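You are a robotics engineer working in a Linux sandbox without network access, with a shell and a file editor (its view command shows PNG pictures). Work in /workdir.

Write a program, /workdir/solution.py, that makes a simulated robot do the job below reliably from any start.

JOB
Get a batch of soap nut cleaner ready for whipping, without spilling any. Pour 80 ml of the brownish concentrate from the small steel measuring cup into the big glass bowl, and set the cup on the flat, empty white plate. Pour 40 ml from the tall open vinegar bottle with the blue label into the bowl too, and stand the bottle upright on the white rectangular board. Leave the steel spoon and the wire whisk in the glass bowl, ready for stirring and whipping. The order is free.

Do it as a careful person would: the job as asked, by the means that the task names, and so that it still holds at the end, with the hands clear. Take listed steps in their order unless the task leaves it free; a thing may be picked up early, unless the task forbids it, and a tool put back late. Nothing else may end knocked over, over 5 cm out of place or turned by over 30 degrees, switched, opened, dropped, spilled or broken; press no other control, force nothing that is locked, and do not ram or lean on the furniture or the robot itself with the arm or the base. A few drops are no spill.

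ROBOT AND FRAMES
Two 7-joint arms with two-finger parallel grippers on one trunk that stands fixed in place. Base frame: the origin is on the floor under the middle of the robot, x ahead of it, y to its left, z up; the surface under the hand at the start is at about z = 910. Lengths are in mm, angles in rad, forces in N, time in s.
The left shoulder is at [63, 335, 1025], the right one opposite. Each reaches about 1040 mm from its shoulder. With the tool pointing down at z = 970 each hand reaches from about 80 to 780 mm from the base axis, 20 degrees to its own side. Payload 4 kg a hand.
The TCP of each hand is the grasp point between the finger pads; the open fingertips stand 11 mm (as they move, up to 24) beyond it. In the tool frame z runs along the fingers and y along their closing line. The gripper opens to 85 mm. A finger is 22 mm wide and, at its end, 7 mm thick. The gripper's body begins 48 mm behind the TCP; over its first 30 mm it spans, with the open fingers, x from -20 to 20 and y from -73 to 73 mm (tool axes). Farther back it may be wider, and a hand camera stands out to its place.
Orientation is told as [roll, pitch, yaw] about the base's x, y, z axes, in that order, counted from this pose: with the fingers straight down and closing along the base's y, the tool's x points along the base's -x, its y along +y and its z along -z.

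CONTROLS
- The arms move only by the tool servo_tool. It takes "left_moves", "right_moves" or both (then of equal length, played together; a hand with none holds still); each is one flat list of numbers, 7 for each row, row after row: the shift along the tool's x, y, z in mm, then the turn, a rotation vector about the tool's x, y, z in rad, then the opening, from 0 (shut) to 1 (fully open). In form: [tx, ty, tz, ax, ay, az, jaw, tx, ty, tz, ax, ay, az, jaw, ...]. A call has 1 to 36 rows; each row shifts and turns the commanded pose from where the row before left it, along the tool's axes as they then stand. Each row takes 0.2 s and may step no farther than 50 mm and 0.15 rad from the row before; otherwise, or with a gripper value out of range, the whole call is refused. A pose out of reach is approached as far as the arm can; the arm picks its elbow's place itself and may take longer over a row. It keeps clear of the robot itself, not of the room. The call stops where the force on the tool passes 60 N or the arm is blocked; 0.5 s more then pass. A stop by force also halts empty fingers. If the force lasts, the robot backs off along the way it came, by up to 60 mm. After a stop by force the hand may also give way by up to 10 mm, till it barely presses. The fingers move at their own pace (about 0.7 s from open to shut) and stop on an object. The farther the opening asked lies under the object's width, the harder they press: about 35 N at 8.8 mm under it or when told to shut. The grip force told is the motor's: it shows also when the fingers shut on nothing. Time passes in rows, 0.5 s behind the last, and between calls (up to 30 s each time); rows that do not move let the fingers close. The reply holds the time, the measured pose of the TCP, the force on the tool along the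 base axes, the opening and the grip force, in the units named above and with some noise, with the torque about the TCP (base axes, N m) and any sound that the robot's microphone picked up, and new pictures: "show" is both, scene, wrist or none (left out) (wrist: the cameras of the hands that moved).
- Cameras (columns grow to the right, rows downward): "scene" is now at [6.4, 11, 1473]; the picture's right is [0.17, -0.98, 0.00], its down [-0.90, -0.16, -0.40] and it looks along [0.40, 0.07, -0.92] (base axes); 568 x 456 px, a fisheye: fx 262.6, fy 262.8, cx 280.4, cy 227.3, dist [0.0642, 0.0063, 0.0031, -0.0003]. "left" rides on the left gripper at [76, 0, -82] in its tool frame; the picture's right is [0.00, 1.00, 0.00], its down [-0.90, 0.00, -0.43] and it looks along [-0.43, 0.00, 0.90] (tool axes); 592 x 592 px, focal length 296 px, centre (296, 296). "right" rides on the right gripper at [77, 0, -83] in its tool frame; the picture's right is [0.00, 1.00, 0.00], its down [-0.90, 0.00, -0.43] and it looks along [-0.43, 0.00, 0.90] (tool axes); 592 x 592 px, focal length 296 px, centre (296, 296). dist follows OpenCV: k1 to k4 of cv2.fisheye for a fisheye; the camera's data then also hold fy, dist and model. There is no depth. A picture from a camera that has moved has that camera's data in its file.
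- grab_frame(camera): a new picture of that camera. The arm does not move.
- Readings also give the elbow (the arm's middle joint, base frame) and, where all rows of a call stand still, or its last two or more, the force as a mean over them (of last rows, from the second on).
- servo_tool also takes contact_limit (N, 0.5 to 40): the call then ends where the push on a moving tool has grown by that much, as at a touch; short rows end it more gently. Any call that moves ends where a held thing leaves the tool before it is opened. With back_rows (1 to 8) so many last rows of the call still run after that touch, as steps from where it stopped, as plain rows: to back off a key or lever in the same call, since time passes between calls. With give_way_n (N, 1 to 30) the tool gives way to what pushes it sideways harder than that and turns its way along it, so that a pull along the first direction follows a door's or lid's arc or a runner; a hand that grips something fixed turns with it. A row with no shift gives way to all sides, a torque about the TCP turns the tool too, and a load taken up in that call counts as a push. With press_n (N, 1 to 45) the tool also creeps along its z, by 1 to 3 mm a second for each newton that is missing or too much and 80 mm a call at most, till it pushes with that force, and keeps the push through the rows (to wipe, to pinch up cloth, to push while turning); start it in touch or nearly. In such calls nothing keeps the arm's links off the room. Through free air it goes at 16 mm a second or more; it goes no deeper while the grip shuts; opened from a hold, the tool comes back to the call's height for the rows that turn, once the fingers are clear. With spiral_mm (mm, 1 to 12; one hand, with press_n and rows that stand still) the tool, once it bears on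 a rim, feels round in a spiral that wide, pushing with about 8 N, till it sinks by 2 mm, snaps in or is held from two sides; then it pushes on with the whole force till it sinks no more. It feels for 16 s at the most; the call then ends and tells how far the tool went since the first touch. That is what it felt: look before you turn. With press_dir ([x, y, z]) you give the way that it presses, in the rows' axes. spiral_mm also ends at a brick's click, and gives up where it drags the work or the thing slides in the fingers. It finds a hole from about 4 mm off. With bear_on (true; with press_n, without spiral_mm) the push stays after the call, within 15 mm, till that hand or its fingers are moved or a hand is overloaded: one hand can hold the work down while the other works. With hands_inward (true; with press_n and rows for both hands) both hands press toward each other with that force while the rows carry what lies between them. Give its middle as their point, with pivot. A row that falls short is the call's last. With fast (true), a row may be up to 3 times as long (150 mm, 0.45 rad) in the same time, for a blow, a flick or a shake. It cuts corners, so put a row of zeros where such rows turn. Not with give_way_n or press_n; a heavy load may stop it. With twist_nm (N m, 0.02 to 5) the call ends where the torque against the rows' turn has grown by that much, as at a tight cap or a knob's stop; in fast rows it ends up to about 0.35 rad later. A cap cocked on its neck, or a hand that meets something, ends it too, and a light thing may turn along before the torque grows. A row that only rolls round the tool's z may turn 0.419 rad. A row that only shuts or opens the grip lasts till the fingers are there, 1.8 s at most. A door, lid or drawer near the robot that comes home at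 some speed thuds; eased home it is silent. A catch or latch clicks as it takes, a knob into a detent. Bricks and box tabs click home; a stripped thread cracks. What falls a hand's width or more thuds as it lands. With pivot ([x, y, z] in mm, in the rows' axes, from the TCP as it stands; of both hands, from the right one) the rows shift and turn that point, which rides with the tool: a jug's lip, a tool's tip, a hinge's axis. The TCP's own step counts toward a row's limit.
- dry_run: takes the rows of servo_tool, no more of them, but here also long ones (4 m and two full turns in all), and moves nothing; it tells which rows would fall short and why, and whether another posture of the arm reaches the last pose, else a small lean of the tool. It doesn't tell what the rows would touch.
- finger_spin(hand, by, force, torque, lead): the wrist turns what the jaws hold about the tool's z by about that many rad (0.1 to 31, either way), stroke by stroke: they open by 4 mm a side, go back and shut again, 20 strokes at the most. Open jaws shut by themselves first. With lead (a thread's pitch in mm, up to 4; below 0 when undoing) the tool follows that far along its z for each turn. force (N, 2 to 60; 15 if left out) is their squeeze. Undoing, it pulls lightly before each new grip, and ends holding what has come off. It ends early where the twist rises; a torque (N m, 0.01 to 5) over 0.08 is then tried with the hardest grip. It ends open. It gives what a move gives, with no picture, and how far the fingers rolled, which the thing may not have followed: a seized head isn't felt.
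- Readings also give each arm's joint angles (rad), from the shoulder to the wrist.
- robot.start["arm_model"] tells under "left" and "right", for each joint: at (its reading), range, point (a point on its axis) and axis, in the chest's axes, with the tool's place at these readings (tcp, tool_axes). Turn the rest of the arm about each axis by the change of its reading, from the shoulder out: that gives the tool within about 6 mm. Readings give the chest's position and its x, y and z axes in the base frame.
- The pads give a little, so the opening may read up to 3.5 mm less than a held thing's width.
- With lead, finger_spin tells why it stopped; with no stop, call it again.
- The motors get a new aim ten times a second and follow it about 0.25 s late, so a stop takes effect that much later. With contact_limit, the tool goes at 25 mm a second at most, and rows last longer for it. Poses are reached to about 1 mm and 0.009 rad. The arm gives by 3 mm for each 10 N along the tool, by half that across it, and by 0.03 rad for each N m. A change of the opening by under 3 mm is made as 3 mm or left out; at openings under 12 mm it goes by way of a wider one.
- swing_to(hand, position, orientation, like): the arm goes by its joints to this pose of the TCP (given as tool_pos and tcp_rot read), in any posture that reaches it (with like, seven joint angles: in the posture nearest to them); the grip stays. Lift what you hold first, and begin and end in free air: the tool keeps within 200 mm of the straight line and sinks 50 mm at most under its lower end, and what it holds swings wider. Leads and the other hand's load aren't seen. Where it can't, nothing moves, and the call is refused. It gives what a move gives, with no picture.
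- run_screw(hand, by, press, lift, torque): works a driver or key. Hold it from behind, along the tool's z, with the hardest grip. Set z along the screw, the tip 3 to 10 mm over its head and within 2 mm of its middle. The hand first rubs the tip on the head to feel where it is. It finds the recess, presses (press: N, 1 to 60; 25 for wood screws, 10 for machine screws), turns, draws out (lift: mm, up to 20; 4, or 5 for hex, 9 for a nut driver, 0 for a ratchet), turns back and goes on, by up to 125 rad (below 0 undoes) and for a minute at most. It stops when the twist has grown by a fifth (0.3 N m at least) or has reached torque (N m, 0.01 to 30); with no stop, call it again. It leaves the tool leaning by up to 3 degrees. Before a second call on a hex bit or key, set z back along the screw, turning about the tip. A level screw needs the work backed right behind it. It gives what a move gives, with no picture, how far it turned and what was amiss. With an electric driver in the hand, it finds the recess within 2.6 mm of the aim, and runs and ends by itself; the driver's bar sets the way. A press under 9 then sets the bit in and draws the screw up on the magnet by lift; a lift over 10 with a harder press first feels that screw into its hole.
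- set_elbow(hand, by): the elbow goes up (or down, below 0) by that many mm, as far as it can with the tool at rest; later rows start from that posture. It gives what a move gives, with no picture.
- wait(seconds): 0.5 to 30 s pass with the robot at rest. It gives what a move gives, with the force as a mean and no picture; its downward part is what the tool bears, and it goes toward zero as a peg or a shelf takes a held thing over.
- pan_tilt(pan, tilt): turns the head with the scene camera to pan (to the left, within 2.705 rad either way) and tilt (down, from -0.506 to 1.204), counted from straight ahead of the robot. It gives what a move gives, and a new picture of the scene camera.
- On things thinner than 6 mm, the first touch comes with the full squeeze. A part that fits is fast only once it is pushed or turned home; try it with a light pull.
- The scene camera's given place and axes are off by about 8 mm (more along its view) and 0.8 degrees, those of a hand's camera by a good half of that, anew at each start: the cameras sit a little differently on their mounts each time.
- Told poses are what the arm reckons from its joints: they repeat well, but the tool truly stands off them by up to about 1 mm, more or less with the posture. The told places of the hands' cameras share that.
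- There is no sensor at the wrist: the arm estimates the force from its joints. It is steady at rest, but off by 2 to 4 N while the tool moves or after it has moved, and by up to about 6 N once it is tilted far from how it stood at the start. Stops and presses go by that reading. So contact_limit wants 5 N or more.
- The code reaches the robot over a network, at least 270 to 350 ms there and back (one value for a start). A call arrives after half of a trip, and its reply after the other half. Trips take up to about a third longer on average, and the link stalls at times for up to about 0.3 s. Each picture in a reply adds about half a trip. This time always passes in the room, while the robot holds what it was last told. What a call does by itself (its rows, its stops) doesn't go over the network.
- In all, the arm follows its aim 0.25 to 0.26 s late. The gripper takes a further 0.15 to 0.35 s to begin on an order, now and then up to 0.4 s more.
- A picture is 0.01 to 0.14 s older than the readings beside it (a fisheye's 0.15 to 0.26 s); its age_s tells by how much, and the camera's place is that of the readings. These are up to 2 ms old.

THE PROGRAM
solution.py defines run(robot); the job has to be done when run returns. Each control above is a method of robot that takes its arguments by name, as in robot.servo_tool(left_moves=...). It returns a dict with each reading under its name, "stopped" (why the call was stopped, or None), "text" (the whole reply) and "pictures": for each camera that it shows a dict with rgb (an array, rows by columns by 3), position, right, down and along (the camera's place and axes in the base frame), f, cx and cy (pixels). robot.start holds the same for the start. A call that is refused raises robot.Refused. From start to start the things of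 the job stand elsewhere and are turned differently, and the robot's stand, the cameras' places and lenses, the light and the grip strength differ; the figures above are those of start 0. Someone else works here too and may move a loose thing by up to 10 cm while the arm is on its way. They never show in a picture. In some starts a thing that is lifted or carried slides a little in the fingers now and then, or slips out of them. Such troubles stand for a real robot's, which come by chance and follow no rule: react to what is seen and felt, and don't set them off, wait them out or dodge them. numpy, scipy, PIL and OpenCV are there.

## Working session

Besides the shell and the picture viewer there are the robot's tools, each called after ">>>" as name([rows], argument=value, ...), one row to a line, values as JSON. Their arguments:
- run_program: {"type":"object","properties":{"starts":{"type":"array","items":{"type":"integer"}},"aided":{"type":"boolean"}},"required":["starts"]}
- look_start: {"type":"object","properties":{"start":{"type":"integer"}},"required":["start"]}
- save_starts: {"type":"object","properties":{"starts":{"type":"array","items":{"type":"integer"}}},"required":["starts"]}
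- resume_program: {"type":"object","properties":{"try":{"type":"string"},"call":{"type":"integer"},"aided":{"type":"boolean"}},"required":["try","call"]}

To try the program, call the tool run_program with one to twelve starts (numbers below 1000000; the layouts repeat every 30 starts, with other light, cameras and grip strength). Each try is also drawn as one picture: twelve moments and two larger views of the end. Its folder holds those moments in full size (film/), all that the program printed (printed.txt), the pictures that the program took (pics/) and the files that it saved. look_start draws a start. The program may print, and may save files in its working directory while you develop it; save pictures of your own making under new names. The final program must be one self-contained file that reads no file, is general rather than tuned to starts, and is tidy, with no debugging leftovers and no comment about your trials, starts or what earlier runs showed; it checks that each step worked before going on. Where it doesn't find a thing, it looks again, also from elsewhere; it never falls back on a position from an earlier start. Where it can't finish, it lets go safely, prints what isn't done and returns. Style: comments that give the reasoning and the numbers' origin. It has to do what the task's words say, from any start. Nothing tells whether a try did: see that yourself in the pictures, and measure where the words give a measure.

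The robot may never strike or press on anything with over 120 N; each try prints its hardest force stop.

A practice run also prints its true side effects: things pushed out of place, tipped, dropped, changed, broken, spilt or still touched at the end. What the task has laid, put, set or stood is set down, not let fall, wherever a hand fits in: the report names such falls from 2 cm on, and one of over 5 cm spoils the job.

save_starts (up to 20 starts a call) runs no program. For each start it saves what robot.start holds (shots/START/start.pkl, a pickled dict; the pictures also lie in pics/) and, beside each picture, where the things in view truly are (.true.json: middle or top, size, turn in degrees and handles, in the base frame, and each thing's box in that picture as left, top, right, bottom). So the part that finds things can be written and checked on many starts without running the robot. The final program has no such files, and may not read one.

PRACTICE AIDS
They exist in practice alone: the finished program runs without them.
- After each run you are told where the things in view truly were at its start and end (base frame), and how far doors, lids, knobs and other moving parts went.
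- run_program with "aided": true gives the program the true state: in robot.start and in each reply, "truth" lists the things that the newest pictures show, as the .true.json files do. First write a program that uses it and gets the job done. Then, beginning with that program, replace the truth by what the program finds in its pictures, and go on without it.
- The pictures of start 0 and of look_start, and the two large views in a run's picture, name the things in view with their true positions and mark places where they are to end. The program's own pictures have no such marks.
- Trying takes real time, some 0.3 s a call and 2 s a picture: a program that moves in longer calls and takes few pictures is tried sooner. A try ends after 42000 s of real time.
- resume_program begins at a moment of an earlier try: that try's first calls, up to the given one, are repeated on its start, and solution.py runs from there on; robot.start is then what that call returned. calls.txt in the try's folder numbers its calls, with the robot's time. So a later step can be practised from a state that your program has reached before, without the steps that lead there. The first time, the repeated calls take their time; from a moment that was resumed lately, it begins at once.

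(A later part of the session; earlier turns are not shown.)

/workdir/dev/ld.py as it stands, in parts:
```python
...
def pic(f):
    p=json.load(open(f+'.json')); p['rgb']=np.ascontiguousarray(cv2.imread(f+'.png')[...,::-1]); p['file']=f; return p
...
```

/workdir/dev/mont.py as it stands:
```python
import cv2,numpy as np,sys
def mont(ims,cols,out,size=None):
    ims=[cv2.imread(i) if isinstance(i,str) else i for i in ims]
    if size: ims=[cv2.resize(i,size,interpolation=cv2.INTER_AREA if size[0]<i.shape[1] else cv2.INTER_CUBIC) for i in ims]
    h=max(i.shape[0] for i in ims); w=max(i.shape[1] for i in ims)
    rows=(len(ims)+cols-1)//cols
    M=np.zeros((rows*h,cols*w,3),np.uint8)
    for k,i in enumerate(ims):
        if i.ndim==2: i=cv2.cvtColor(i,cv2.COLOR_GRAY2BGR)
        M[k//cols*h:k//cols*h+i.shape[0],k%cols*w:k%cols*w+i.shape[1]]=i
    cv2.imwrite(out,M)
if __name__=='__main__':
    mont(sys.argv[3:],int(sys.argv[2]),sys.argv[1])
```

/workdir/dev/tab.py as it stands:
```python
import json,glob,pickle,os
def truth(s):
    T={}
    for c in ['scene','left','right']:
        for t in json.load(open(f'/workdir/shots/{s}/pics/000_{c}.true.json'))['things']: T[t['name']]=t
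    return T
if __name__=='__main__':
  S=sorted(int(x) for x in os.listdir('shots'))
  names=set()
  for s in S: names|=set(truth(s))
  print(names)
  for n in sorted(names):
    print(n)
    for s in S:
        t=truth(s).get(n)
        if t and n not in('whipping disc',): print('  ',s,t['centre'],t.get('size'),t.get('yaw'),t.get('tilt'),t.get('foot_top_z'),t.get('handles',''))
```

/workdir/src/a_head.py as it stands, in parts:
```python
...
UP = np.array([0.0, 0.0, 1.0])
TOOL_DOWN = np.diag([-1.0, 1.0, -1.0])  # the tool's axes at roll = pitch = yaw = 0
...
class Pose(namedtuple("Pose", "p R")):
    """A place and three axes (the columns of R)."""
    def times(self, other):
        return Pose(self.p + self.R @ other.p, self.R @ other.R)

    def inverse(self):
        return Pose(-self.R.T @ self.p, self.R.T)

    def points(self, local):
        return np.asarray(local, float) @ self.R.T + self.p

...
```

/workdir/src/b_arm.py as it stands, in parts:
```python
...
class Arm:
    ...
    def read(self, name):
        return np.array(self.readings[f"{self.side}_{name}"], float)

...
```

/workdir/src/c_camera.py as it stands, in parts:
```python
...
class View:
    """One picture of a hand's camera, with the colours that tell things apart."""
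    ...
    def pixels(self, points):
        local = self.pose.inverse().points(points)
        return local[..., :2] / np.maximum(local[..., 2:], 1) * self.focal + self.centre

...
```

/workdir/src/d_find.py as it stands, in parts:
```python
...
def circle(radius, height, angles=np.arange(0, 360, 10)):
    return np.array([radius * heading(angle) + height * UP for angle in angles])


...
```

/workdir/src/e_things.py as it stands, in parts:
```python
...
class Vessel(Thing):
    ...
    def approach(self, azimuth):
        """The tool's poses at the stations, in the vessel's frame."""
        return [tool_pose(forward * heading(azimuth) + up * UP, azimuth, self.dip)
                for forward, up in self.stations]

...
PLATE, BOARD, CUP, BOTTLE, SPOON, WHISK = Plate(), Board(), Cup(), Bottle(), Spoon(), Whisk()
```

>>> run_program(starts=[100,101,102,103,104,105,106,107,108,109,110,111])

```text
start 100: the program ran to its end; ended at 575 s after 370 calls; force stops 0; side effects: none; picture: runs/014_start100/film.png
truly, at the start (base frame, mm): measuring cup middle [400.0, -92.0, 936.0], turned -90.0 degrees; glass bowl middle [685.0, 150.0, 970.0], turned -90.0 degrees; side plate middle [400.0, -335.0, 920.0], turned 94.0 degrees; vinegar bottle middle [336.0, 128.0, 1026.0], turned -98.0 degrees; white board middle [685.0, 150.0, 914.0], turned -88.0 degrees; spoon middle [492.0, 258.0, 919.0], turned 93.0 degrees; whisk middle [330.0, 330.0, 937.0], turned -90.0 degrees; whipping disc middle [547.0, -93.0, 942.0], turned to -0.0 degrees (shut 0.0, open 360.0); blender foot middle [624.0, -93.0, 941.0], turned -90.0 degrees; lid middle [470.0, 500.0, 919.0], turned -90.0 degrees
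truly, at the end (base frame, mm): measuring cup middle [375.0, -367.0, 942.0], turned -130.0 degrees; glass bowl middle [685.0, 150.0, 970.0], turned -90.0 degrees; side plate middle [400.0, -335.0, 920.0], turned 94.0 degrees; vinegar bottle middle [584.0, 10.0, 1034.0], turned -112.0 degrees; white board middle [685.0, 150.0, 914.0], turned -88.0 degrees; spoon middle [711.0, 146.0, 973.0], turned 142.0 degrees; whisk middle [692.0, 198.0, 1010.0], turned -113.0 degrees; lid middle [470.0, 500.0, 919.0], turned -90.0 degrees; soap nut middle [591.0, -365.0, 923.0], turned -90.0 degrees; soap nut middle [601.0, -391.0, 922.0], turned -90.0 degrees
truly, parts that move: whipping disc turns from 0 (shut) to 360 (open) degrees: -0 at the start, -0 to -0 on the way, -0 at the end; top drawer slides from 0 (shut) to 635 (open) mm: 0 at the start, 0 to 0 on the way, 0 at the end; blender high speed button slides from 0 (shut) to 3 (open) mm: -0 at the start, -0 to -0 on the way, -0 at the end; blender low speed button slides from 0 (shut) to 3 (open) mm: -0 at the start, -0 to -0 on the way, -0 at the end; spray bottle trigger turns from 0 (shut) to 20 (open) degrees: -0 at the start, -0 to -0 on the way, -0 at the end; second drawer slides from 0 (shut) to 635 (open) mm: 0 at the start, 0 to 0 on the way, 0 at the end
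Poured 79 ml from the cup.
Poured 39 ml from the bottle.
Trouble: the liquid in the bowl can't be seen.
Trouble: the liquid in the bowl can't be seen.
Trouble: the liquid in the bowl can't be seen.
Not done: the whisk is not in its place.

start 101: the program ran to its end; ended at 578 s after 375 calls; force stops 0; side effects: none; picture: runs/014_start101/film.png
truly, at the start (base frame, mm): measuring cup middle [400.0, -142.0, 936.0], turned -90.0 degrees; glass bowl middle [685.0, 100.0, 970.0], turned -90.0 degrees; side plate middle [369.0, -416.0, 920.0], turned -29.0 degrees; vinegar bottle middle [327.0, 218.0, 1026.0], turned 83.0 degrees; white board middle [685.0, 100.0, 914.0], turned -88.0 degrees; spoon middle [465.0, 206.0, 919.0], turned 63.0 degrees; whisk middle [387.0, 378.0, 937.0], turned -180.0 degrees; whipping disc middle [547.0, -143.0, 942.0], turned to -0.0 degrees (shut 0.0, open 360.0); blender foot middle [624.0, -143.0, 941.0], turned -90.0 degrees; lid middle [470.0, 450.0, 919.0], turned -90.0 degrees
truly, at the end (base frame, mm): measuring cup middle [335.0, -442.0, 942.0], turned -140.0 degrees; glass bowl middle [685.0, 100.0, 970.0], turned -90.0 degrees; side plate middle [369.0, -416.0, 920.0], turned -29.0 degrees; vinegar bottle middle [581.0, -38.0, 1034.0], turned 53.0 degrees; white board middle [685.0, 100.0, 914.0], turned -88.0 degrees; spoon middle [704.0, 110.0, 971.0], turned -150.0 degrees; whisk middle [689.0, 146.0, 1012.0], turned -117.0 degrees; lid middle [470.0, 450.0, 919.0], turned -90.0 degrees; soap nut middle [591.0, -415.0, 923.0], turned -90.0 degrees; soap nut middle [601.0, -441.0, 922.0], turned -90.0 degrees; soap nut middle [603.0, -402.0, 923.0], turned -90.0 degrees
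truly, parts that move: whipping disc turns from 0 (shut) to 360 (open) degrees: -0 at the start, -0 to -0 on the way, -0 at the end; top drawer slides from 0 (shut) to 635 (open) mm: 0 at the start, 0 to 0 on the way, 0 at the end; blender high speed button slides from 0 (shut) to 3 (open) mm: -0 at the start, -0 to -0 on the way, -0 at the end; blender low speed button slides from 0 (shut) to 3 (open) mm: -0 at the start, -0 to -0 on the way, -0 at the end; kitchen scale tare button slides from 0 (shut) to 2 (open) mm: -0 at the start, -0 to -0 on the way, -0 at the end; spray bottle trigger turns from 0 (shut) to 20 (open) degrees: -0 at the start, -0 to -0 on the way, -0 at the end; second drawer slides from 0 (shut) to 635 (open) mm: 0 at the start, 0 to 0 on the way, 0 at the end
Poured 79 ml from the cup.
Poured 41 ml from the bottle.
Trouble: it found no way there; nothing moved.
Trouble: the liquid in the bowl can't be seen.
Trouble: the liquid in the bowl can't be seen.
Trouble: the liquid in the bowl can't be seen.
Trouble: the liquid in the bowl can't be seen.
Trouble: the liquid in the bowl can't be seen.
Not done: the spoon is not in its place.
Not done: the whisk is not in its place.

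start 102: the program ran to its end; ended at 518 s after 347 calls; force stops 0; side effects: none; picture: runs/014_start102/film.png
truly, at the start (base frame, mm): measuring cup middle [350.0, -192.0, 936.0], turned -90.0 degrees; glass bowl middle [635.0, 50.0, 970.0], turned -90.0 degrees; side plate middle [327.0, -443.0, 920.0], turned 91.0 degrees; vinegar bottle middle [424.0, 113.0, 1026.0], turned -54.0 degrees; white board middle [635.0, 50.0, 914.0], turned -88.0 degrees; spoon middle [383.0, 240.0, 919.0], turned 0.0 degrees; whisk middle [280.0, 230.0, 937.0], turned -90.0 degrees; whipping disc middle [497.0, -193.0, 942.0], turned to -0.0 degrees (shut 0.0, open 360.0); blender foot middle [574.0, -193.0, 941.0], turned -90.0 degrees; lid middle [420.0, 400.0, 919.0], turned -90.0 degrees
truly, at the end (base frame, mm): measuring cup middle [301.0, -476.0, 942.0], turned -131.0 degrees; glass bowl middle [635.0, 50.0, 970.0], turned -90.0 degrees; side plate middle [327.0, -443.0, 920.0], turned 91.0 degrees; vinegar bottle middle [533.0, -86.0, 1034.0], turned -69.0 degrees; white board middle [635.0, 50.0, 914.0], turned -88.0 degrees; spoon middle [675.0, 51.0, 982.0], turned 178.0 degrees; whisk middle [641.0, 98.0, 1009.0], turned -111.0 degrees; lid middle [420.0, 400.0, 919.0], turned -90.0 degrees; soap nut middle [541.0, -465.0, 923.0], turned -90.0 degrees; soap nut middle [553.0, -452.0, 923.0], turned -90.0 degrees; soap nut middle [551.0, -491.0, 922.0], turned -90.0 degrees; soap nut middle [561.0, -473.0, 923.0], turned -90.0 degrees; soap nut middle [575.0, -450.0, 923.0], turned -90.0 degrees; whipping disc middle [497.0, -193.0, 942.0], turned to -0.0 degrees (shut 0.0, open 360.0); soap nut dish middle [580.0, -460.0,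 925.0], turned -90.0 degrees; soap nut middle [576.0, -498.0, 922.0], turned -90.0 degrees
truly, parts that move: whipping disc turns from 0 (shut) to 360 (open) degrees: -0 at the start, -0 to -0 on the way, -0 at the end; top drawer slides from 0 (shut) to 635 (open) mm: 0 at the start, 0 to 0 on the way, 0 at the end; blender high speed button slides from 0 (shut) to 3 (open) mm: -0 at the start, -0 to -0 on the way, -0 at the end; blender low speed button slides from 0 (shut) to 3 (open) mm: -0 at the start, -0 to -0 on the way, -0 at the end; kitchen scale tare button slides from 0 (shut) to 2 (open) mm: -0 at the start, -0 to -0 on the way, -0 at the end; spray bottle trigger turns from 0 (shut) to 20 (open) degrees: -0 at the start, -0 to -0 on the way, -0 at the end; second drawer slides from 0 (shut) to 635 (open) mm: 0 at the start, 0 to 0 on the way, 0 at the end
Poured 80 ml from the cup.
Poured 39 ml from the bottle.

start 103: the program ran to its end; ended at 521 s after 343 calls; force stops 0; side effects: none; picture: runs/014_start103/film.png
truly, at the start (base frame, mm): measuring cup middle [400.0, -142.0, 936.0], turned -90.0 degrees; glass bowl middle [685.0, 100.0, 970.0], turned -90.0 degrees; side plate middle [365.0, -478.0, 920.0], turned -169.0 degrees; vinegar bottle middle [365.0, 36.0, 1026.0], turned 154.0 degrees; white board middle [685.0, 100.0, 914.0], turned -88.0 degrees; spoon middle [417.0, 219.0, 919.0], turned -97.0 degrees; whisk middle [330.0, 280.0, 937.0], turned -90.0 degrees; whipping disc middle [547.0, -143.0, 942.0], turned to -0.0 degrees (shut 0.0, open 360.0); blender foot middle [624.0, -143.0, 941.0], turned -90.0 degrees; lid middle [470.0, 450.0, 919.0], turned -90.0 degrees
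truly, at the end (base frame, mm): measuring cup middle [331.0, -499.0, 942.0], turned -151.0 degrees; glass bowl middle [685.0, 100.0, 970.0], turned -90.0 degrees; side plate middle [365.0, -478.0, 920.0], turned -169.0 degrees; vinegar bottle middle [579.0, -40.0, 1034.0], turned 139.0 degrees; white board middle [685.0, 100.0, 914.0], turned -88.0 degrees; spoon middle [701.0, 121.0, 973.0], turned -158.0 degrees; whisk middle [686.0, 148.0, 1011.0], turned -115.0 degrees; lid middle [470.0, 450.0, 919.0], turned -90.0 degrees; soap nut middle [591.0, -415.0, 923.0], turned -90.0 degrees; soap nut middle [601.0, -441.0, 922.0], turned -90.0 degrees; soap nut middle [603.0, -402.0, 923.0], turned -90.0 degrees
truly, parts that move: whipping disc turns from 0 (shut) to 360 (open) degrees: -0 at the start, -0 to -0 on the way, -0 at the end; top drawer slides from 0 (shut) to 635 (open) mm: 0 at the start, 0 to 0 on the way, 0 at the end; blender high speed button slides from 0 (shut) to 3 (open) mm: -0 at the start, -0 to -0 on the way, -0 at the end; blender low speed button slides from 0 (shut) to 3 (open) mm: -0 at the start, -0 to -0 on the way, -0 at the end; kitchen scale tare button slides from 0 (shut) to 2 (open) mm: -0 at the start, -0 to -0 on the way, -0 at the end; spray bottle trigger turns from 0 (shut) to 20 (open) degrees: -0 at the start, -0 to -0 on the way, -0 at the end; second drawer slides from 0 (shut) to 635 (open) mm: 0 at the start, 0 to 0 on the way, 0 at the end
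Poured 80 ml from the cup.
Poured 40 ml from the bottle.

start 104: the program ran to its end; ended at 555 s after 349 calls; force stops 0; side effects: none; picture: runs/014_start104/film.png
truly, at the start (base frame, mm): measuring cup middle [300.0, -92.0, 936.0], turned -90.0 degrees; glass bowl middle [585.0, 150.0, 970.0], turned -90.0 degrees; side plate middle [340.0, -364.0, 920.0], turned 179.0 degrees; vinegar bottle middle [370.0, 158.0, 1026.0], turned 125.0 degrees; white board middle [585.0, 150.0, 914.0], turned -88.0 degrees; spoon middle [333.0, 340.0, 919.0], turned 0.0 degrees; whisk middle [230.0, 330.0, 937.0], turned -90.0 degrees; whipping disc middle [447.0, -93.0, 942.0], turned to -0.0 degrees (shut 0.0, open 360.0); blender foot middle [524.0, -93.0, 941.0], turned -90.0 degrees; lid middle [370.0, 500.0, 919.0], turned -90.0 degrees; soap nut middle [503.0, -352.0, 923.0], turned -90.0 degrees; soap nut middle [491.0, -365.0, 923.0], turned -90.0 degrees; soap nut middle [525.0, -350.0, 923.0], turned -90.0 degrees; soap nut middle [552.0, -341.0, 923.0], turned -90.0 degrees; soap nut middle [511.0, -373.0, 923.0], turned -90.0 degrees; soap nut dish middle [530.0, -360.0, 925.0], turned -90.0 degrees
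truly, at the end (base frame, mm): measuring cup middle [332.0, -328.0, 942.0], turned 100.0 degrees; glass bowl middle [585.0, 150.0, 970.0], turned -90.0 degrees; side plate middle [340.0, -364.0, 920.0], turned 179.0 degrees; vinegar bottle middle [483.0, 4.0, 1034.0], turned 145.0 degrees; white board middle [585.0, 150.0, 914.0], turned -88.0 degrees; spoon middle [610.0, 169.0, 975.0], turned 179.0 degrees; whisk middle [590.0, 197.0, 1010.0], turned -113.0 degrees; lid middle [370.0, 500.0, 919.0], turned -90.0 degrees; soap nut middle [491.0, -365.0, 923.0], turned -90.0 degrees; soap nut middle [501.0, -391.0, 922.0], turned -90.0 degrees; soap nut middle [503.0, -352.0, 923.0], turned -90.0 degrees; soap nut middle [511.0, -373.0, 923.0], turned -90.0 degrees; soap nut middle [526.0, -398.0, 922.0], turned -90.0 degrees; soap nut middle [525.0, -350.0, 923.0], turned -90.0 degrees; kitchen scale tare button middle [450.0, -629.0, 929.0], slid to -0.0 (shut 0.0, open 2.0); soap nut dish middle [530.0, -360.0, 925.0], turned -90.0 degrees
truly, parts that move: whipping disc turns from 0 (shut) to 360 (open) degrees: -0 at the start, -0 to -0 on the way, -0 at the end; kitchen scale tare button slides from 0 (shut) to 2 (open) mm: -0 at the start, -0 to -0 on the way, -0 at the end; top drawer slides from 0 (shut) to 635 (open) mm: 0 at the start, 0 to 0 on the way, 0 at the end; blender high speed button slides from 0 (shut) to 3 (open) mm: -0 at the start, -0 to -0 on the way, -0 at the end; blender low speed button slides from 0 (shut) to 3 (open) mm: -0 at the start, -0 to -0 on the way, -0 at the end; spray bottle trigger turns from 0 (shut) to 20 (open) degrees: -0 at the start, -0 to -0 on the way, -0 at the end; second drawer slides from 0 (shut) to 635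 (open) mm: 0 at the start, 0 to 0 on the way, 0 at the end
Poured 80 ml from the cup.
Poured 39 ml from the bottle.

start 105: the program ran to its end; ended at 599 s after 365 calls; force stops 0; side effects: none; picture: runs/014_start105/film.png
truly, at the start (base frame, mm): measuring cup middle [300.0, -142.0, 936.0], turned -90.0 degrees; glass bowl middle [585.0, 100.0, 970.0], turned -90.0 degrees; side plate middle [312.0, -341.0, 920.0], turned 88.0 degrees; vinegar bottle middle [264.0, 85.0, 1026.0], turned -84.0 degrees; white board middle [585.0, 100.0, 914.0], turned -88.0 degrees; spoon middle [395.0, 247.0, 919.0], turned -91.0 degrees; whisk middle [264.0, 327.0, 937.0], turned 93.0 degrees; whipping disc middle [447.0, -143.0, 942.0], turned to -0.0 degrees (shut 0.0, open 360.0); blender foot middle [524.0, -143.0, 941.0], turned -90.0 degrees; lid middle [370.0, 450.0, 919.0], turned -90.0 degrees
truly, at the end (base frame, mm): measuring cup middle [293.0, -377.0, 942.0], turned -120.0 degrees; glass bowl middle [585.0, 100.0, 970.0], turned -90.0 degrees; side plate middle [312.0, -341.0, 920.0], turned 88.0 degrees; vinegar bottle middle [480.0, -40.0, 1034.0], turned -122.0 degrees; white board middle [585.0, 100.0, 914.0], turned -88.0 degrees; spoon middle [609.0, 118.0, 975.0], turned 179.0 degrees; whisk middle [589.0, 149.0, 1010.0], turned -115.0 degrees; lid middle [370.0, 450.0, 919.0], turned -90.0 degrees; soap nut middle [491.0, -415.0, 923.0], turned -90.0 degrees; soap nut middle [501.0, -441.0, 922.0], turned -90.0 degrees; soap nut middle [503.0, -402.0, 923.0], turned -90.0 degrees; soap nut middle [511.0, -423.0, 923.0], turned -90.0 degrees; soap nut middle [525.0, -400.0, 923.0], turned -90.0 degrees; soap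 nut middle [526.0, -448.0, 922.0], turned -90.0 degrees; soap nut dish middle [530.0, -410.0, 925.0], turned -90.0 degrees; soap nut middle [536.0, -413.0, 923.0], turned -90.0 degrees
truly, parts that move: whipping disc turns from 0 (shut) to 360 (open) degrees: -0 at the start, -0 to -0 on the way, -0 at the end; blender high speed button slides from 0 (shut) to 3 (open) mm: -0 at the start, -0 to -0 on the way, -0 at the end; top drawer slides from 0 (shut) to 635 (open) mm: 0 at the start, 0 to 0 on the way, 0 at the end; blender low speed button slides from 0 (shut) to 3 (open) mm: -0 at the start, -0 to -0 on the way, -0 at the end; spray bottle trigger turns from 0 (shut) to 20 (open) degrees: -0 at the start, -0 to -0 on the way, -0 at the end; second drawer slides from 0 (shut) to 635 (open) mm: 0 at the start, 0 to 0 on the way, 0 at the end
Poured 79 ml from the cup.
Poured 39 ml from the bottle.

start 106: the program ran to its end; ended at 539 s after 329 calls; force stops 0; side effects: none; picture: runs/014_start106/film.png
truly, at the start (base frame, mm): measuring cup middle [300.0, -142.0, 936.0], turned -90.0 degrees; glass bowl middle [585.0, 100.0, 970.0], turned -90.0 degrees; side plate middle [283.0, -395.0, 920.0], turned 88.0 degrees; vinegar bottle middle [219.0, 119.0, 1026.0], turned 122.0 degrees; white board middle [585.0, 100.0, 914.0], turned -88.0 degrees; spoon middle [354.0, 246.0, 919.0], turned 117.0 degrees; whisk middle [219.0, 504.0, 937.0], turned -83.0 degrees; whipping disc middle [447.0, -143.0, 942.0], turned to -0.0 degrees (shut 0.0, open 360.0); blender foot middle [524.0, -143.0, 941.0], turned -90.0 degrees; lid middle [370.0, 450.0, 919.0], turned -90.0 degrees
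truly, at the end (base frame, mm): measuring cup middle [256.0, -427.0, 942.0], turned -130.0 degrees; glass bowl middle [585.0, 100.0, 970.0], turned -90.0 degrees; side plate middle [283.0, -395.0, 920.0], turned 88.0 degrees; vinegar bottle middle [480.0, -42.0, 1034.0], turned 87.0 degrees; white board middle [585.0, 100.0, 914.0], turned -88.0 degrees; spoon middle [635.0, 97.0, 984.0], turned 178.0 degrees; whisk middle [602.0, 141.0, 1011.0], turned -117.0 degrees; lid middle [370.0, 450.0, 919.0], turned -90.0 degrees; soap nut middle [491.0, -415.0, 923.0], turned -90.0 degrees; soap nut middle [501.0, -441.0, 922.0], turned -90.0 degrees; soap nut middle [503.0, -402.0, 923.0], turned -90.0 degrees; soap nut middle [511.0, -423.0, 923.0], turned -90.0 degrees; soap nut middle [525.0, -400.0, 923.0], turned -90.0 degrees; soap nut middle [526.0, -448.0, 922.0], turned -90.0 degrees; soap nut dish middle [530.0, -410.0, 925.0], turned -90.0 degrees; soap nut middle [536.0, -413.0, 923.0], turned -90.0 degrees
truly, parts that move: whipping disc turns from 0 (shut) to 360 (open) degrees: -0 at the start, -0 to -0 on the way, -0 at the end; top drawer slides from 0 (shut) to 635 (open) mm: 0 at the start, 0 to 0 on the way, 0 at the end; blender high speed button slides from 0 (shut) to 3 (open) mm: -0 at the start, -0 to -0 on the way, -0 at the end; blender low speed button slides from 0 (shut) to 3 (open) mm: -0 at the start, -0 to -0 on the way, -0 at the end; kitchen scale tare button slides from 0 (shut) to 2 (open) mm: -0 at the start, -0 to -0 on the way, -0 at the end; spray bottle trigger turns from 0 (shut) to 20 (open) degrees: -0 at the start, -0 to -0 on the way, -0 at the end; second drawer slides from 0 (shut) to 635 (open) mm: 0 at the start, 0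 to 0 on the way, 0 at the end
Poured 80 ml from the cup.
Poured 39 ml from the bottle.

start 107: the program ran to its end; ended at 536 s after 336 calls; force stops 0; side effects: none; picture: runs/014_start107/film.png
truly, at the start (base frame, mm): measuring cup middle [300.0, -142.0, 936.0], turned -90.0 degrees; glass bowl middle [585.0, 100.0, 970.0], turned -90.0 degrees; side plate middle [283.0, -356.0, 920.0], turned 170.0 degrees; vinegar bottle middle [322.0, 127.0, 1026.0], turned -79.0 degrees; white board middle [585.0, 100.0, 914.0], turned -88.0 degrees; spoon middle [333.0, 290.0, 919.0], turned 0.0 degrees; whisk middle [230.0, 280.0, 937.0], turned -90.0 degrees; whipping disc middle [447.0, -143.0, 942.0], turned to -0.0 degrees (shut 0.0, open 360.0); blender foot middle [524.0, -143.0, 941.0], turned -90.0 degrees; lid middle [370.0, 450.0, 919.0], turned -90.0 degrees
truly, at the end (base frame, mm): measuring cup middle [263.0, -393.0, 942.0], turned -119.0 degrees; glass bowl middle [585.0, 100.0, 970.0], turned -90.0 degrees; side plate middle [283.0, -356.0, 920.0], turned 170.0 degrees; vinegar bottle middle [482.0, -39.0, 1034.0], turned -94.0 degrees; white board middle [585.0, 100.0, 914.0], turned -88.0 degrees; spoon middle [608.0, 116.0, 974.0], turned -179.0 degrees; whisk middle [585.0, 151.0, 1011.0], turned -114.0 degrees; lid middle [370.0, 450.0, 919.0], turned -90.0 degrees; soap nut middle [491.0, -415.0, 923.0], turned -90.0 degrees; soap nut middle [501.0, -441.0, 922.0], turned -90.0 degrees; soap nut middle [503.0, -402.0, 923.0], turned -90.0 degrees; soap nut middle [511.0, -423.0, 923.0], turned -90.0 degrees; soap nut middle [525.0, -400.0, 923.0], turned -90.0 degrees; soap nut middle [526.0, -448.0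, 922.0], turned -90.0 degrees; soap nut dish middle [530.0, -410.0, 925.0], turned -90.0 degrees; soap nut middle [536.0, -413.0, 923.0], turned -90.0 degrees
truly, parts that move: whipping disc turns from 0 (shut) to 360 (open) degrees: -0 at the start, -0 to -0 on the way, -0 at the end; blender high speed button slides from 0 (shut) to 3 (open) mm: -0 at the start, -0 to -0 on the way, -0 at the end; top drawer slides from 0 (shut) to 635 (open) mm: 0 at the start, 0 to 0 on the way, 0 at the end; blender low speed button slides from 0 (shut) to 3 (open) mm: -0 at the start, -0 to -0 on the way, -0 at the end; spray bottle trigger turns from 0 (shut) to 20 (open) degrees: -0 at the start, -0 to -0 on the way, -0 at the end; second drawer slides from 0 (shut) to 635 (open) mm: 0 at the start, 0 to 0 on the way, 0 at the end
Poured 79 ml from the cup.
Poured 39 ml from the bottle.

start 108: the program ran to its end; ended at 583 s after 355 calls; force stops 0; side effects: none; picture: runs/014_start108/film.png
truly, at the start (base frame, mm): measuring cup middle [350.0, -142.0, 936.0], turned -90.0 degrees; glass bowl middle [635.0, 100.0, 970.0], turned -90.0 degrees; side plate middle [337.0, -464.0, 920.0], turned 5.0 degrees; vinegar bottle middle [289.0, 15.0, 1026.0], turned 130.0 degrees; white board middle [635.0, 100.0, 914.0], turned -88.0 degrees; spoon middle [424.0, 212.0, 919.0], turned -94.0 degrees; whisk middle [281.0, 378.0, 937.0], turned -83.0 degrees; whipping disc middle [497.0, -143.0, 942.0], turned to -0.0 degrees (shut 0.0, open 360.0); blender foot middle [574.0, -143.0, 941.0], turned -90.0 degrees; lid middle [420.0, 450.0, 919.0], turned -90.0 degrees
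truly, at the end (base frame, mm): measuring cup middle [304.0, -484.0, 942.0], turned -150.0 degrees; glass bowl middle [635.0, 100.0, 970.0], turned -90.0 degrees; side plate middle [337.0, -464.0, 920.0], turned 5.0 degrees; vinegar bottle middle [528.0, -44.0, 1034.0], turned 95.0 degrees; white board middle [635.0, 100.0, 914.0], turned -88.0 degrees; spoon middle [676.0, 98.0, 982.0], turned 179.0 degrees; whisk middle [642.0, 148.0, 1009.0], turned -111.0 degrees; lid middle [420.0, 450.0, 919.0], turned -90.0 degrees; soap nut middle [541.0, -415.0, 923.0], turned -90.0 degrees; soap nut middle [551.0, -441.0, 922.0], turned -90.0 degrees; soap nut middle [553.0, -402.0, 923.0], turned -90.0 degrees; soap nut middle [561.0, -423.0, 923.0], turned -90.0 degrees; soap nut middle [575.0, -400.0, 923.0], turned -90.0 degrees; soap nut middle [576.0, -448.0, 922.0], turned -90.0 degrees; soap nut dish middle [580.0, -410.0, 925.0], turned -90.0 degrees; soap nut middle [586.0, -413.0, 923.0], turned -90.0 degrees
truly, parts that move: whipping disc turns from 0 (shut) to 360 (open) degrees: -0 at the start, -0 to -0 on the way, -0 at the end; top drawer slides from 0 (shut) to 635 (open) mm: 0 at the start, 0 to 0 on the way, 0 at the end; blender high speed button slides from 0 (shut) to 3 (open) mm: -0 at the start, -0 to -0 on the way, -0 at the end; blender low speed button slides from 0 (shut) to 3 (open) mm: -0 at the start, -0 to -0 on the way, -0 at the end; kitchen scale tare button slides from 0 (shut) to 2 (open) mm: -0 at the start, -0 to -0 on the way, -0 at the end; spray bottle trigger turns from 0 (shut) to 20 (open) degrees: -0 at the start, -0 to -0 on the way, -0 at the end; second drawer slides from 0 (shut) to 635 (open) mm: 0 at the start, 0 to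 0 on the way, 0 at the end
Poured 79 ml from the cup.
Poured 40 ml from the bottle.

start 109: the program ran to its end; ended at 588 s after 360 calls; force stops 0; side effects: none; picture: runs/014_start109/film.png
truly, at the start (base frame, mm): measuring cup middle [300.0, -92.0, 936.0], turned -90.0 degrees; glass bowl middle [585.0, 150.0, 970.0], turned -90.0 degrees; side plate middle [261.0, -343.0, 920.0], turned 94.0 degrees; vinegar bottle middle [203.0, -23.0, 1026.0], turned 20.0 degrees; white board middle [585.0, 150.0, 914.0], turned -88.0 degrees; spoon middle [305.0, 324.0, 919.0], turned 90.0 degrees; whisk middle [230.0, 330.0, 937.0], turned -90.0 degrees; whipping disc middle [447.0, -93.0, 942.0], turned to -0.0 degrees (shut 0.0, open 360.0); blender foot middle [524.0, -93.0, 941.0], turned -90.0 degrees
truly, at the end (base frame, mm): measuring cup middle [240.0, -380.0, 942.0], turned -120.0 degrees; glass bowl middle [585.0, 150.0, 970.0], turned -90.0 degrees; side plate middle [261.0, -343.0, 920.0], turned 94.0 degrees; vinegar bottle middle [482.0, 10.0, 1034.0], turned -20.0 degrees; white board middle [585.0, 150.0, 914.0], turned -88.0 degrees; spoon middle [613.0, 176.0, 977.0], turned 176.0 degrees; whisk middle [589.0, 199.0, 1010.0], turned -111.0 degrees; lid middle [370.0, 500.0, 919.0], turned -90.0 degrees; soap nut middle [491.0, -365.0, 923.0], turned -90.0 degrees; soap nut middle [501.0, -391.0, 922.0], turned -90.0 degrees; soap nut middle [503.0, -352.0, 923.0], turned -90.0 degrees; soap nut middle [511.0, -373.0, 923.0], turned -90.0 degrees; soap nut middle [526.0, -398.0, 922.0], turned -90.0 degrees; soap nut middle [525.0, -350.0, 923.0], turned -90.0 degrees; kitchen scale tare button middle [450.0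, -629.0, 929.0], slid to -0.0 (shut 0.0, open 2.0); soap nut dish middle [530.0, -360.0, 925.0], turned -90.0 degrees
truly, parts that move: whipping disc turns from 0 (shut) to 360 (open) degrees: -0 at the start, -0 to -0 on the way, -0 at the end; kitchen scale tare button slides from 0 (shut) to 2 (open) mm: -0 at the start, -0 to -0 on the way, -0 at the end; blender high speed button slides from 0 (shut) to 3 (open) mm: -0 at the start, -0 to -0 on the way, -0 at the end; top drawer slides from 0 (shut) to 635 (open) mm: 0 at the start, 0 to 0 on the way, 0 at the end; blender low speed button slides from 0 (shut) to 3 (open) mm: -0 at the start, -0 to -0 on the way, -0 at the end; spray bottle trigger turns from 0 (shut) to 20 (open) degrees: -0 at the start, -0 to -0 on the way, -0 at the end; second drawer slides from 0 (shut) to 635 (open) mm: 0 at the start, 0 to 0 on the way, 0 at the end
Poured 80 ml from the cup.
Poured 39 ml from the bottle.
Trouble: it found no way there; nothing moved.
Trouble: the spoon is nowhere to be seen.
Trouble: the spoon is nowhere to be seen.
Not done: the spoon is not in its place.

start 110: the program ran to its end; ended at 721 s after 430 calls; force stops 0; side effects: none; picture: runs/014_start110/film.png
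truly, at the start (base frame, mm): measuring cup middle [300.0, -192.0, 936.0], turned -90.0 degrees; glass bowl middle [585.0, 50.0, 970.0], turned -90.0 degrees; side plate middle [265.0, -430.0, 920.0], turned 23.0 degrees; vinegar bottle middle [390.0, 31.0, 1026.0], turned 90.0 degrees; white board middle [585.0, 50.0, 914.0], turned -88.0 degrees; spoon middle [353.0, 247.0, 919.0], turned 57.0 degrees; whisk middle [221.0, 181.0, 937.0], turned -81.0 degrees; whipping disc middle [447.0, -193.0, 942.0], turned to -0.0 degrees (shut 0.0, open 360.0); blender foot middle [524.0, -193.0, 941.0], turned -90.0 degrees; lid middle [370.0, 400.0, 919.0], turned -90.0 degrees
truly, at the end (base frame, mm): measuring cup middle [240.0, -462.0, 942.0], turned -130.0 degrees; glass bowl middle [585.0, 50.0, 970.0], turned -90.0 degrees; side plate middle [265.0, -430.0, 920.0], turned 23.0 degrees; vinegar bottle middle [481.0, -91.0, 1034.0], turned 90.0 degrees; white board middle [585.0, 50.0, 914.0], turned -88.0 degrees; spoon middle [348.0, 248.0, 919.0], turned 56.0 degrees; whisk middle [600.0, 99.0, 1008.0], turned -107.0 degrees; lid middle [370.0, 400.0, 919.0], turned -90.0 degrees; soap nut middle [491.0, -465.0, 923.0], turned -90.0 degrees; soap nut middle [503.0, -452.0, 923.0], turned -90.0 degrees; soap nut middle [501.0, -491.0, 922.0], turned -90.0 degrees; soap nut middle [511.0, -473.0, 923.0], turned -90.0 degrees; soap nut middle [525.0, -450.0, 923.0], turned -90.0 degrees; soap nut dish middle [530.0, -460.0, 925.0], turned -90.0 degrees; soap nut middle [536.0, -463.0, 923.0], turned -90.0 degrees; soap nut middle [526.0, -498.0, 922.0], turned -90.0 degrees
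truly, parts that move: whipping disc turns from 0 (shut) to 360 (open) degrees: -0 at the start, -0 to -0 on the way, -0 at the end; blender high speed button slides from 0 (shut) to 3 (open) mm: -0 at the start, -0 to -0 on the way, -0 at the end; top drawer slides from 0 (shut) to 635 (open) mm: 0 at the start, 0 to 0 on the way, 0 at the end; blender low speed button slides from 0 (shut) to 3 (open) mm: -0 at the start, -0 to -0 on the way, -0 at the end; spray bottle trigger turns from 0 (shut) to 20 (open) degrees: -0 at the start, -0 to -0 on the way, -0 at the end; second drawer slides from 0 (shut) to 635 (open) mm: 0 at the start, 0 to 0 on the way, 0 at the end
Poured 79 ml from the cup.
Poured 39 ml from the bottle.
Trouble: the left arm has no safe way.
Trouble: the spoon met something above the bowl.
Trouble: the spoon met something above the bowl.
Not done: the spoon is not in its place.

start 111: the program ran to its end; ended at 516 s after 332 calls; force stops 0; side effects: none; picture: runs/014_start111/film.png
truly, at the start (base frame, mm): measuring cup middle [300.0, -192.0, 936.0], turned -90.0 degrees; glass bowl middle [585.0, 50.0, 970.0], turned -90.0 degrees; side plate middle [269.0, -550.0, 920.0], turned -79.0 degrees; vinegar bottle middle [363.0, 17.0, 1026.0], turned -79.0 degrees; white board middle [585.0, 50.0, 914.0], turned -88.0 degrees; spoon middle [350.0, 184.0, 919.0], turned 66.0 degrees; whisk middle [230.0, 230.0, 937.0], turned -90.0 degrees; whipping disc middle [447.0, -193.0, 942.0], turned to -0.0 degrees (shut 0.0, open 360.0); blender foot middle [524.0, -193.0, 941.0], turned -90.0 degrees; lid middle [370.0, 400.0, 919.0], turned -90.0 degrees
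truly, at the end (base frame, mm): measuring cup middle [233.0, -572.0, 942.0], turned -150.0 degrees; glass bowl middle [585.0, 50.0, 970.0], turned -90.0 degrees; side plate middle [269.0, -550.0, 920.0], turned -79.0 degrees; vinegar bottle middle [485.0, -90.0, 1034.0], turned -95.0 degrees; white board middle [585.0, 50.0, 914.0], turned -88.0 degrees; spoon middle [631.0, 47.0, 983.0], turned 177.0 degrees; whisk middle [592.0, 98.0, 1009.0], turned -112.0 degrees; lid middle [370.0, 400.0, 919.0], turned -90.0 degrees; soap nut middle [491.0, -465.0, 923.0], turned -90.0 degrees; soap nut middle [503.0, -452.0, 923.0], turned -90.0 degrees; soap nut middle [501.0, -491.0, 922.0], turned -90.0 degrees; soap nut middle [511.0, -473.0, 923.0], turned -90.0 degrees; soap nut middle [525.0, -450.0, 923.0], turned -90.0 degrees; soap nut dish middle [530.0, -460.0, 925.0], turned -90.0 degrees; soap nut middle [536.0, -463.0, 923.0], turned -90.0 degrees; soap nut middle [526.0, -498.0, 922.0], turned -90.0 degrees
truly, parts that move: whipping disc turns from 0 (shut) to 360 (open) degrees: -0 at the start, -0 to -0 on the way, -0 at the end; spray bottle trigger turns from 0 (shut) to 20 (open) degrees: -0 at the start, -0 to -0 on the way, -0 at the end; blender high speed button slides from 0 (shut) to 3 (open) mm: -0 at the start, -0 to -0 on the way, -0 at the end; blender low speed button slides from 0 (shut) to 3 (open) mm: -0 at the start, -0 to -0 on the way, -0 at the end; top drawer slides from 0 (shut) to 635 (open) mm: 0 at the start, 0 to 0 on the way, 0 at the end; kitchen scale tare button slides from 0 (shut) to 2 (open) mm: -0 at the start, -0 to -0 on the way, -0 at the end; second drawer slides from 0 (shut) to 635 (open) mm: 0 at the start, 0 to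 0 on the way, 0 at the end
Poured 79 ml from the cup.
Poured 39 ml from the bottle.
```

```bash
cd /workdir && cp solution.py dev/sol_014.py && ls runs/014_start101 && head -c 600 runs/014_start101/calls.txt; echo; grep -n -i -B4 -A2 "refus" runs/014_start101/calls.txt runs/014_start109/calls.txt | cut -c1-330; for s in 100 101; do ls runs/014_start$s/pics/*.png | tail -1; done; python dev/mont.py v/m.png 3 $(ls runs/014_start100/pics/*left.png | tail -1) $(ls runs/014_start101/pics/*left.png | tail -1) $(ls runs/014_start102/pics/*left.png | tail -1)
```

```text
calls.txt
film
film.png
pics
printed.txt
solution.py
1 9.2 s swing_to
2 9.6 s grab_frame
3 16.2 s swing_to
4 16.5 s grab_frame
5 21.4 s swing_to
6 21.8 s grab_frame
7 26.2 s swing_to
8 26.5 s grab_frame
9 51.5 s swing_to
10 52.5 s servo_tool
11 52.9 s grab_frame
12 56.6 s swing_to
13 58.8 s servo_tool
14 59.2 s grab_frame
15 64.7 s servo_tool
16 65.1 s grab_frame
17 67.9 s servo_tool
18 68.2 s grab_frame
19 70.3 s servo_tool
20 73.2 s servo_tool
21 73.5 s grab_frame
22 77.0 s servo_tool
23 77.4 s grab_frame
24 78.3 s grab_frame
25 80.2 s servo_tool
26 80.6 s grab_frame
27 81.2 s grab_frame
28 86.3 s servo_tool
29 86.6 s grab_frame
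30 88.9 s serv
runs/014_start100/pics/409_left.png
runs/014_start101/pics/416_left.png
```

View /workdir/v/m.png

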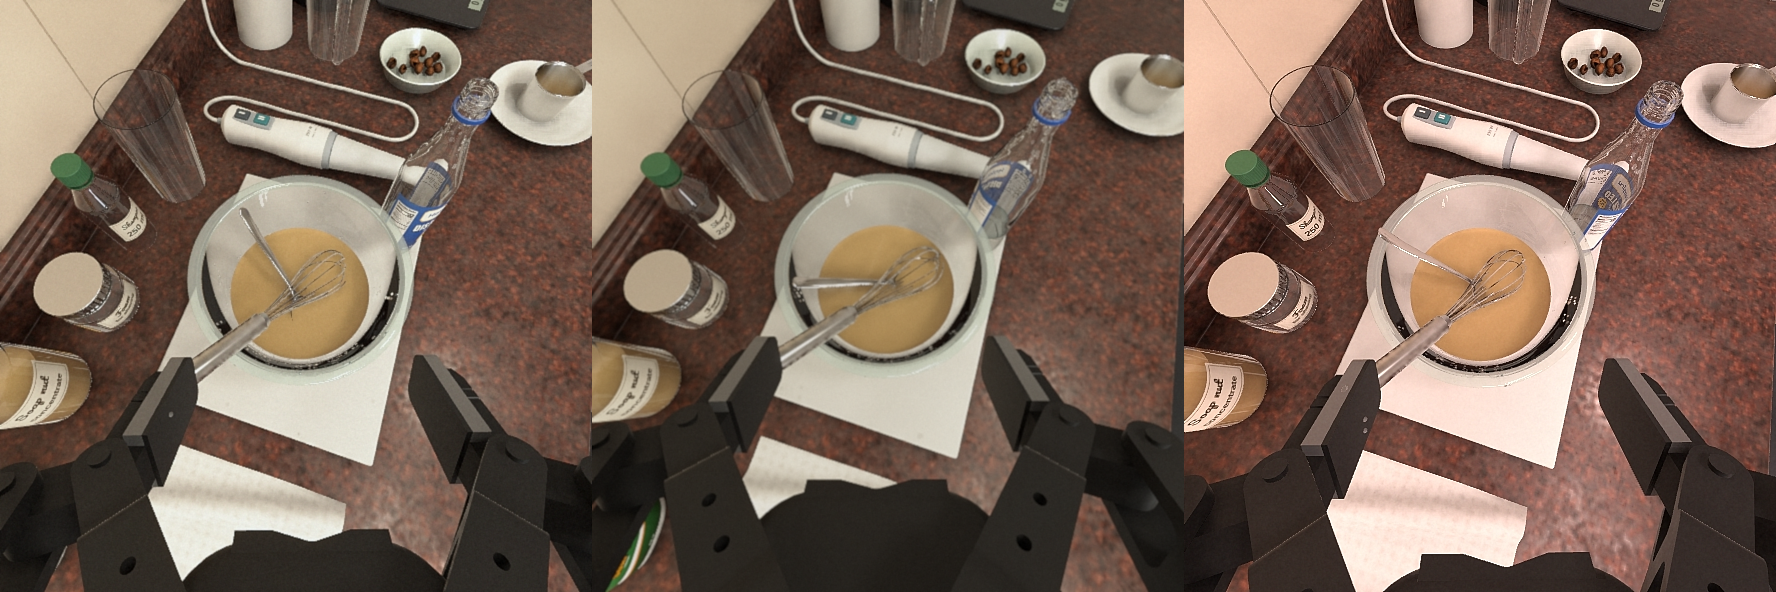

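```bash
cd /workdir && cat > /tmp/t.py <<'EOF'
exec(open('/workdir/dev/env.py').read())
for s in (100,101,102):
    f=sorted(glob.glob(f'/workdir/runs/014_start{s}/pics/*left.png'))[-1][:-4]; v=View(pic(f),np.zeros(6))
    d=ndimage.distance_transform_edt(np.pad(ndimage.binary_fill_holes(v.tan),1)); print(s,np.unravel_index(d.argmax(),d.shape),d.max(),d[200:380,200:380].max())
# camera mounts over all starts
rows=[]
for d in sorted(glob.glob('/workdir/shots/*/start.pkl')):
    S=pickle.load(open(d,'rb'))
    for k in('left','right'):
        v=View(S['pictures'][k],np.zeros(6)); tool=Pose(np.array(S[k+'_tool_pos']),Rotation.from_euler('xyz',S[k+'_tcp_rot']).as_matrix()@TOOL_DOWN)
        c=tool.inverse().times(v.told); b=tool.times(BOTTLE.approach(0)[-1].inverse())
        ring=lambda dn:v.pixels(b.points(BOTTLE.ring-dn*UP))[:,1].max()
        rows.append([*c.p,np.degrees(np.arcsin(-c.R[0,2])),v.focal,v.pixels(tool.points([11,46,11]))[1],ring(0),ring(10),ring(15),ring(25),v.pixels(b.points(circle(33,125)))[:,1].min()])
rows=np.array(rows); print(rows.min(0),rows.mean(0),rows.max(0),sep='\n')
EOF
python /tmp/t.py; for s in 101 109 110; do echo $s; awk '$2>395' runs/014_start$s/calls.txt | awk '{printf "%s:%s%s ", $1, substr($4,1,2), ($5!=""?" "$5" "$6" "$7" "$8:"")}' | cut -c1-1200; echo; done
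```

```text
100 (np.int64(330), np.int64(315)) 26.92582403567252 26.92582403567252
101 (np.int64(326), np.int64(308)) 25.709920264364882 25.709920264364882
102 (np.int64(270), np.int64(328)) 28.635642126552707 28.635642126552707
[  73.4    -0.57  -83.7    25.37  295.6   342.84 -322.14 -129.78  -61.78  101.23  273.11]
[  76.85    0.01  -83.06   25.5   295.6   344.95 -185.7   -51.85   21.7   149.77  275.4 ]
[  77.7     0.82  -76.5    25.67  295.6   347.58 -171.51  -42.01   36.24  159.09  278.03]
101
287:sw 288:se 289:gr 290:gr 291:se 292:sw 293:se 294:gr 295:se 296:se 297:gr 298:se 299:gr 300:se 301:se 302:gr 303:se 304:gr 305:se 306:se 307:se 308:se 309:se 310:se 311:se 312:sw 313:se 314:gr 315:gr 316:se 317:sw 318:gr 319:sw 320:gr 321:sw 322:se 323:gr 324:se 325:se 326:gr 327:se 328:gr 329:se 330:se 331:gr 332:se 333:gr 334:se 335:se 336:se 337:se 338:se 339:se 340:se 341:sw 342:se 343:gr 344:wa 345:gr 346:wa 347:gr 348:wa 349:gr 350:wa 351:gr 352:wa 353:gr 354:wa 355:gr 356:wa 357:gr 358:wa 359:gr 360:wa 361:gr 362:wa 363:gr 364:wa 365:gr 366:wa 367:gr 368:wa 369:gr 370:wa 371:gr 372:wa 373:se 374:sw 

109
287:se 288:gr 289:se 290:gr 291:se 292:se 293:gr 294:se 295:gr 296:se 297:se 298:se 299:se 300:se 301:se 302:se 303:sw 304:se 305:gr 306:gr 307:se 308:sw 309:se 310:gr 311:se 312:se 313:gr 314:se 315:gr 316:se 317:se 318:gr 319:se 320:gr 321:se 322:se 323:se 324:se 325:se 326:se 327:sw 328:se 329:gr 330:gr 331:gr 332:gr 333:se 334:sw 335:gr 336:sw 337:gr 338:sw 339:gr 340:sw 341:gr 342:sw 343:gr 344:sw 345:se 346:gr 347:gr 348:se 349:sw 350:gr 351:sw 352:gr 353:sw 354:gr 355:sw 356:gr 357:sw 358:gr 359:sw 

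110
304:se 305:se 306:se 307:gr 308:se 309:sw 310:se 311:gr 312:gr 313:se 314:sw 315:se 316:gr 317:se 318:se 319:gr 320:se 321:gr 322:se 323:se 324:gr 325:se 326:gr 327:wa 328:se 329:se 330:se 331:se 332:se 333:se 334:se 335:se 336:sw 337:se 338:gr 339:gr 340:se 341:sw 342:se 343:gr 344:se 345:se 346:gr 347:se 348:gr 349:se 350:se 351:gr 352:se 353:gr 354:se 355:se 356:se 357:se 358:se 359:se 360:sw 361:se 362:gr 363:gr 364:gr 365:gr 366:se 367:sw 368:gr 369:sw 370:gr 371:sw 372:se 373:gr 374:se 375:se 376:gr 377:se 378:gr 379:se 380:se 381:gr 382:se 383:gr 384:se 385:se 386:se 387:wa 388:se 389:se 390:se 391:se 392:se 393:se 394:se 395:se 396:sw 397:se 398:gr 399:gr 400:se 401:sw 402:gr 403:sw 404:gr 405:sw 406:se 407:gr 408:se 409:se 410:gr 411:se 412:gr 413:se 414:se 415:gr 416:se 417:gr 418:se 419:se 420:se 421:wa 422:se 423:se 424:se 425:se 426:se 427:se 428:se 429:se 430:sw 
```

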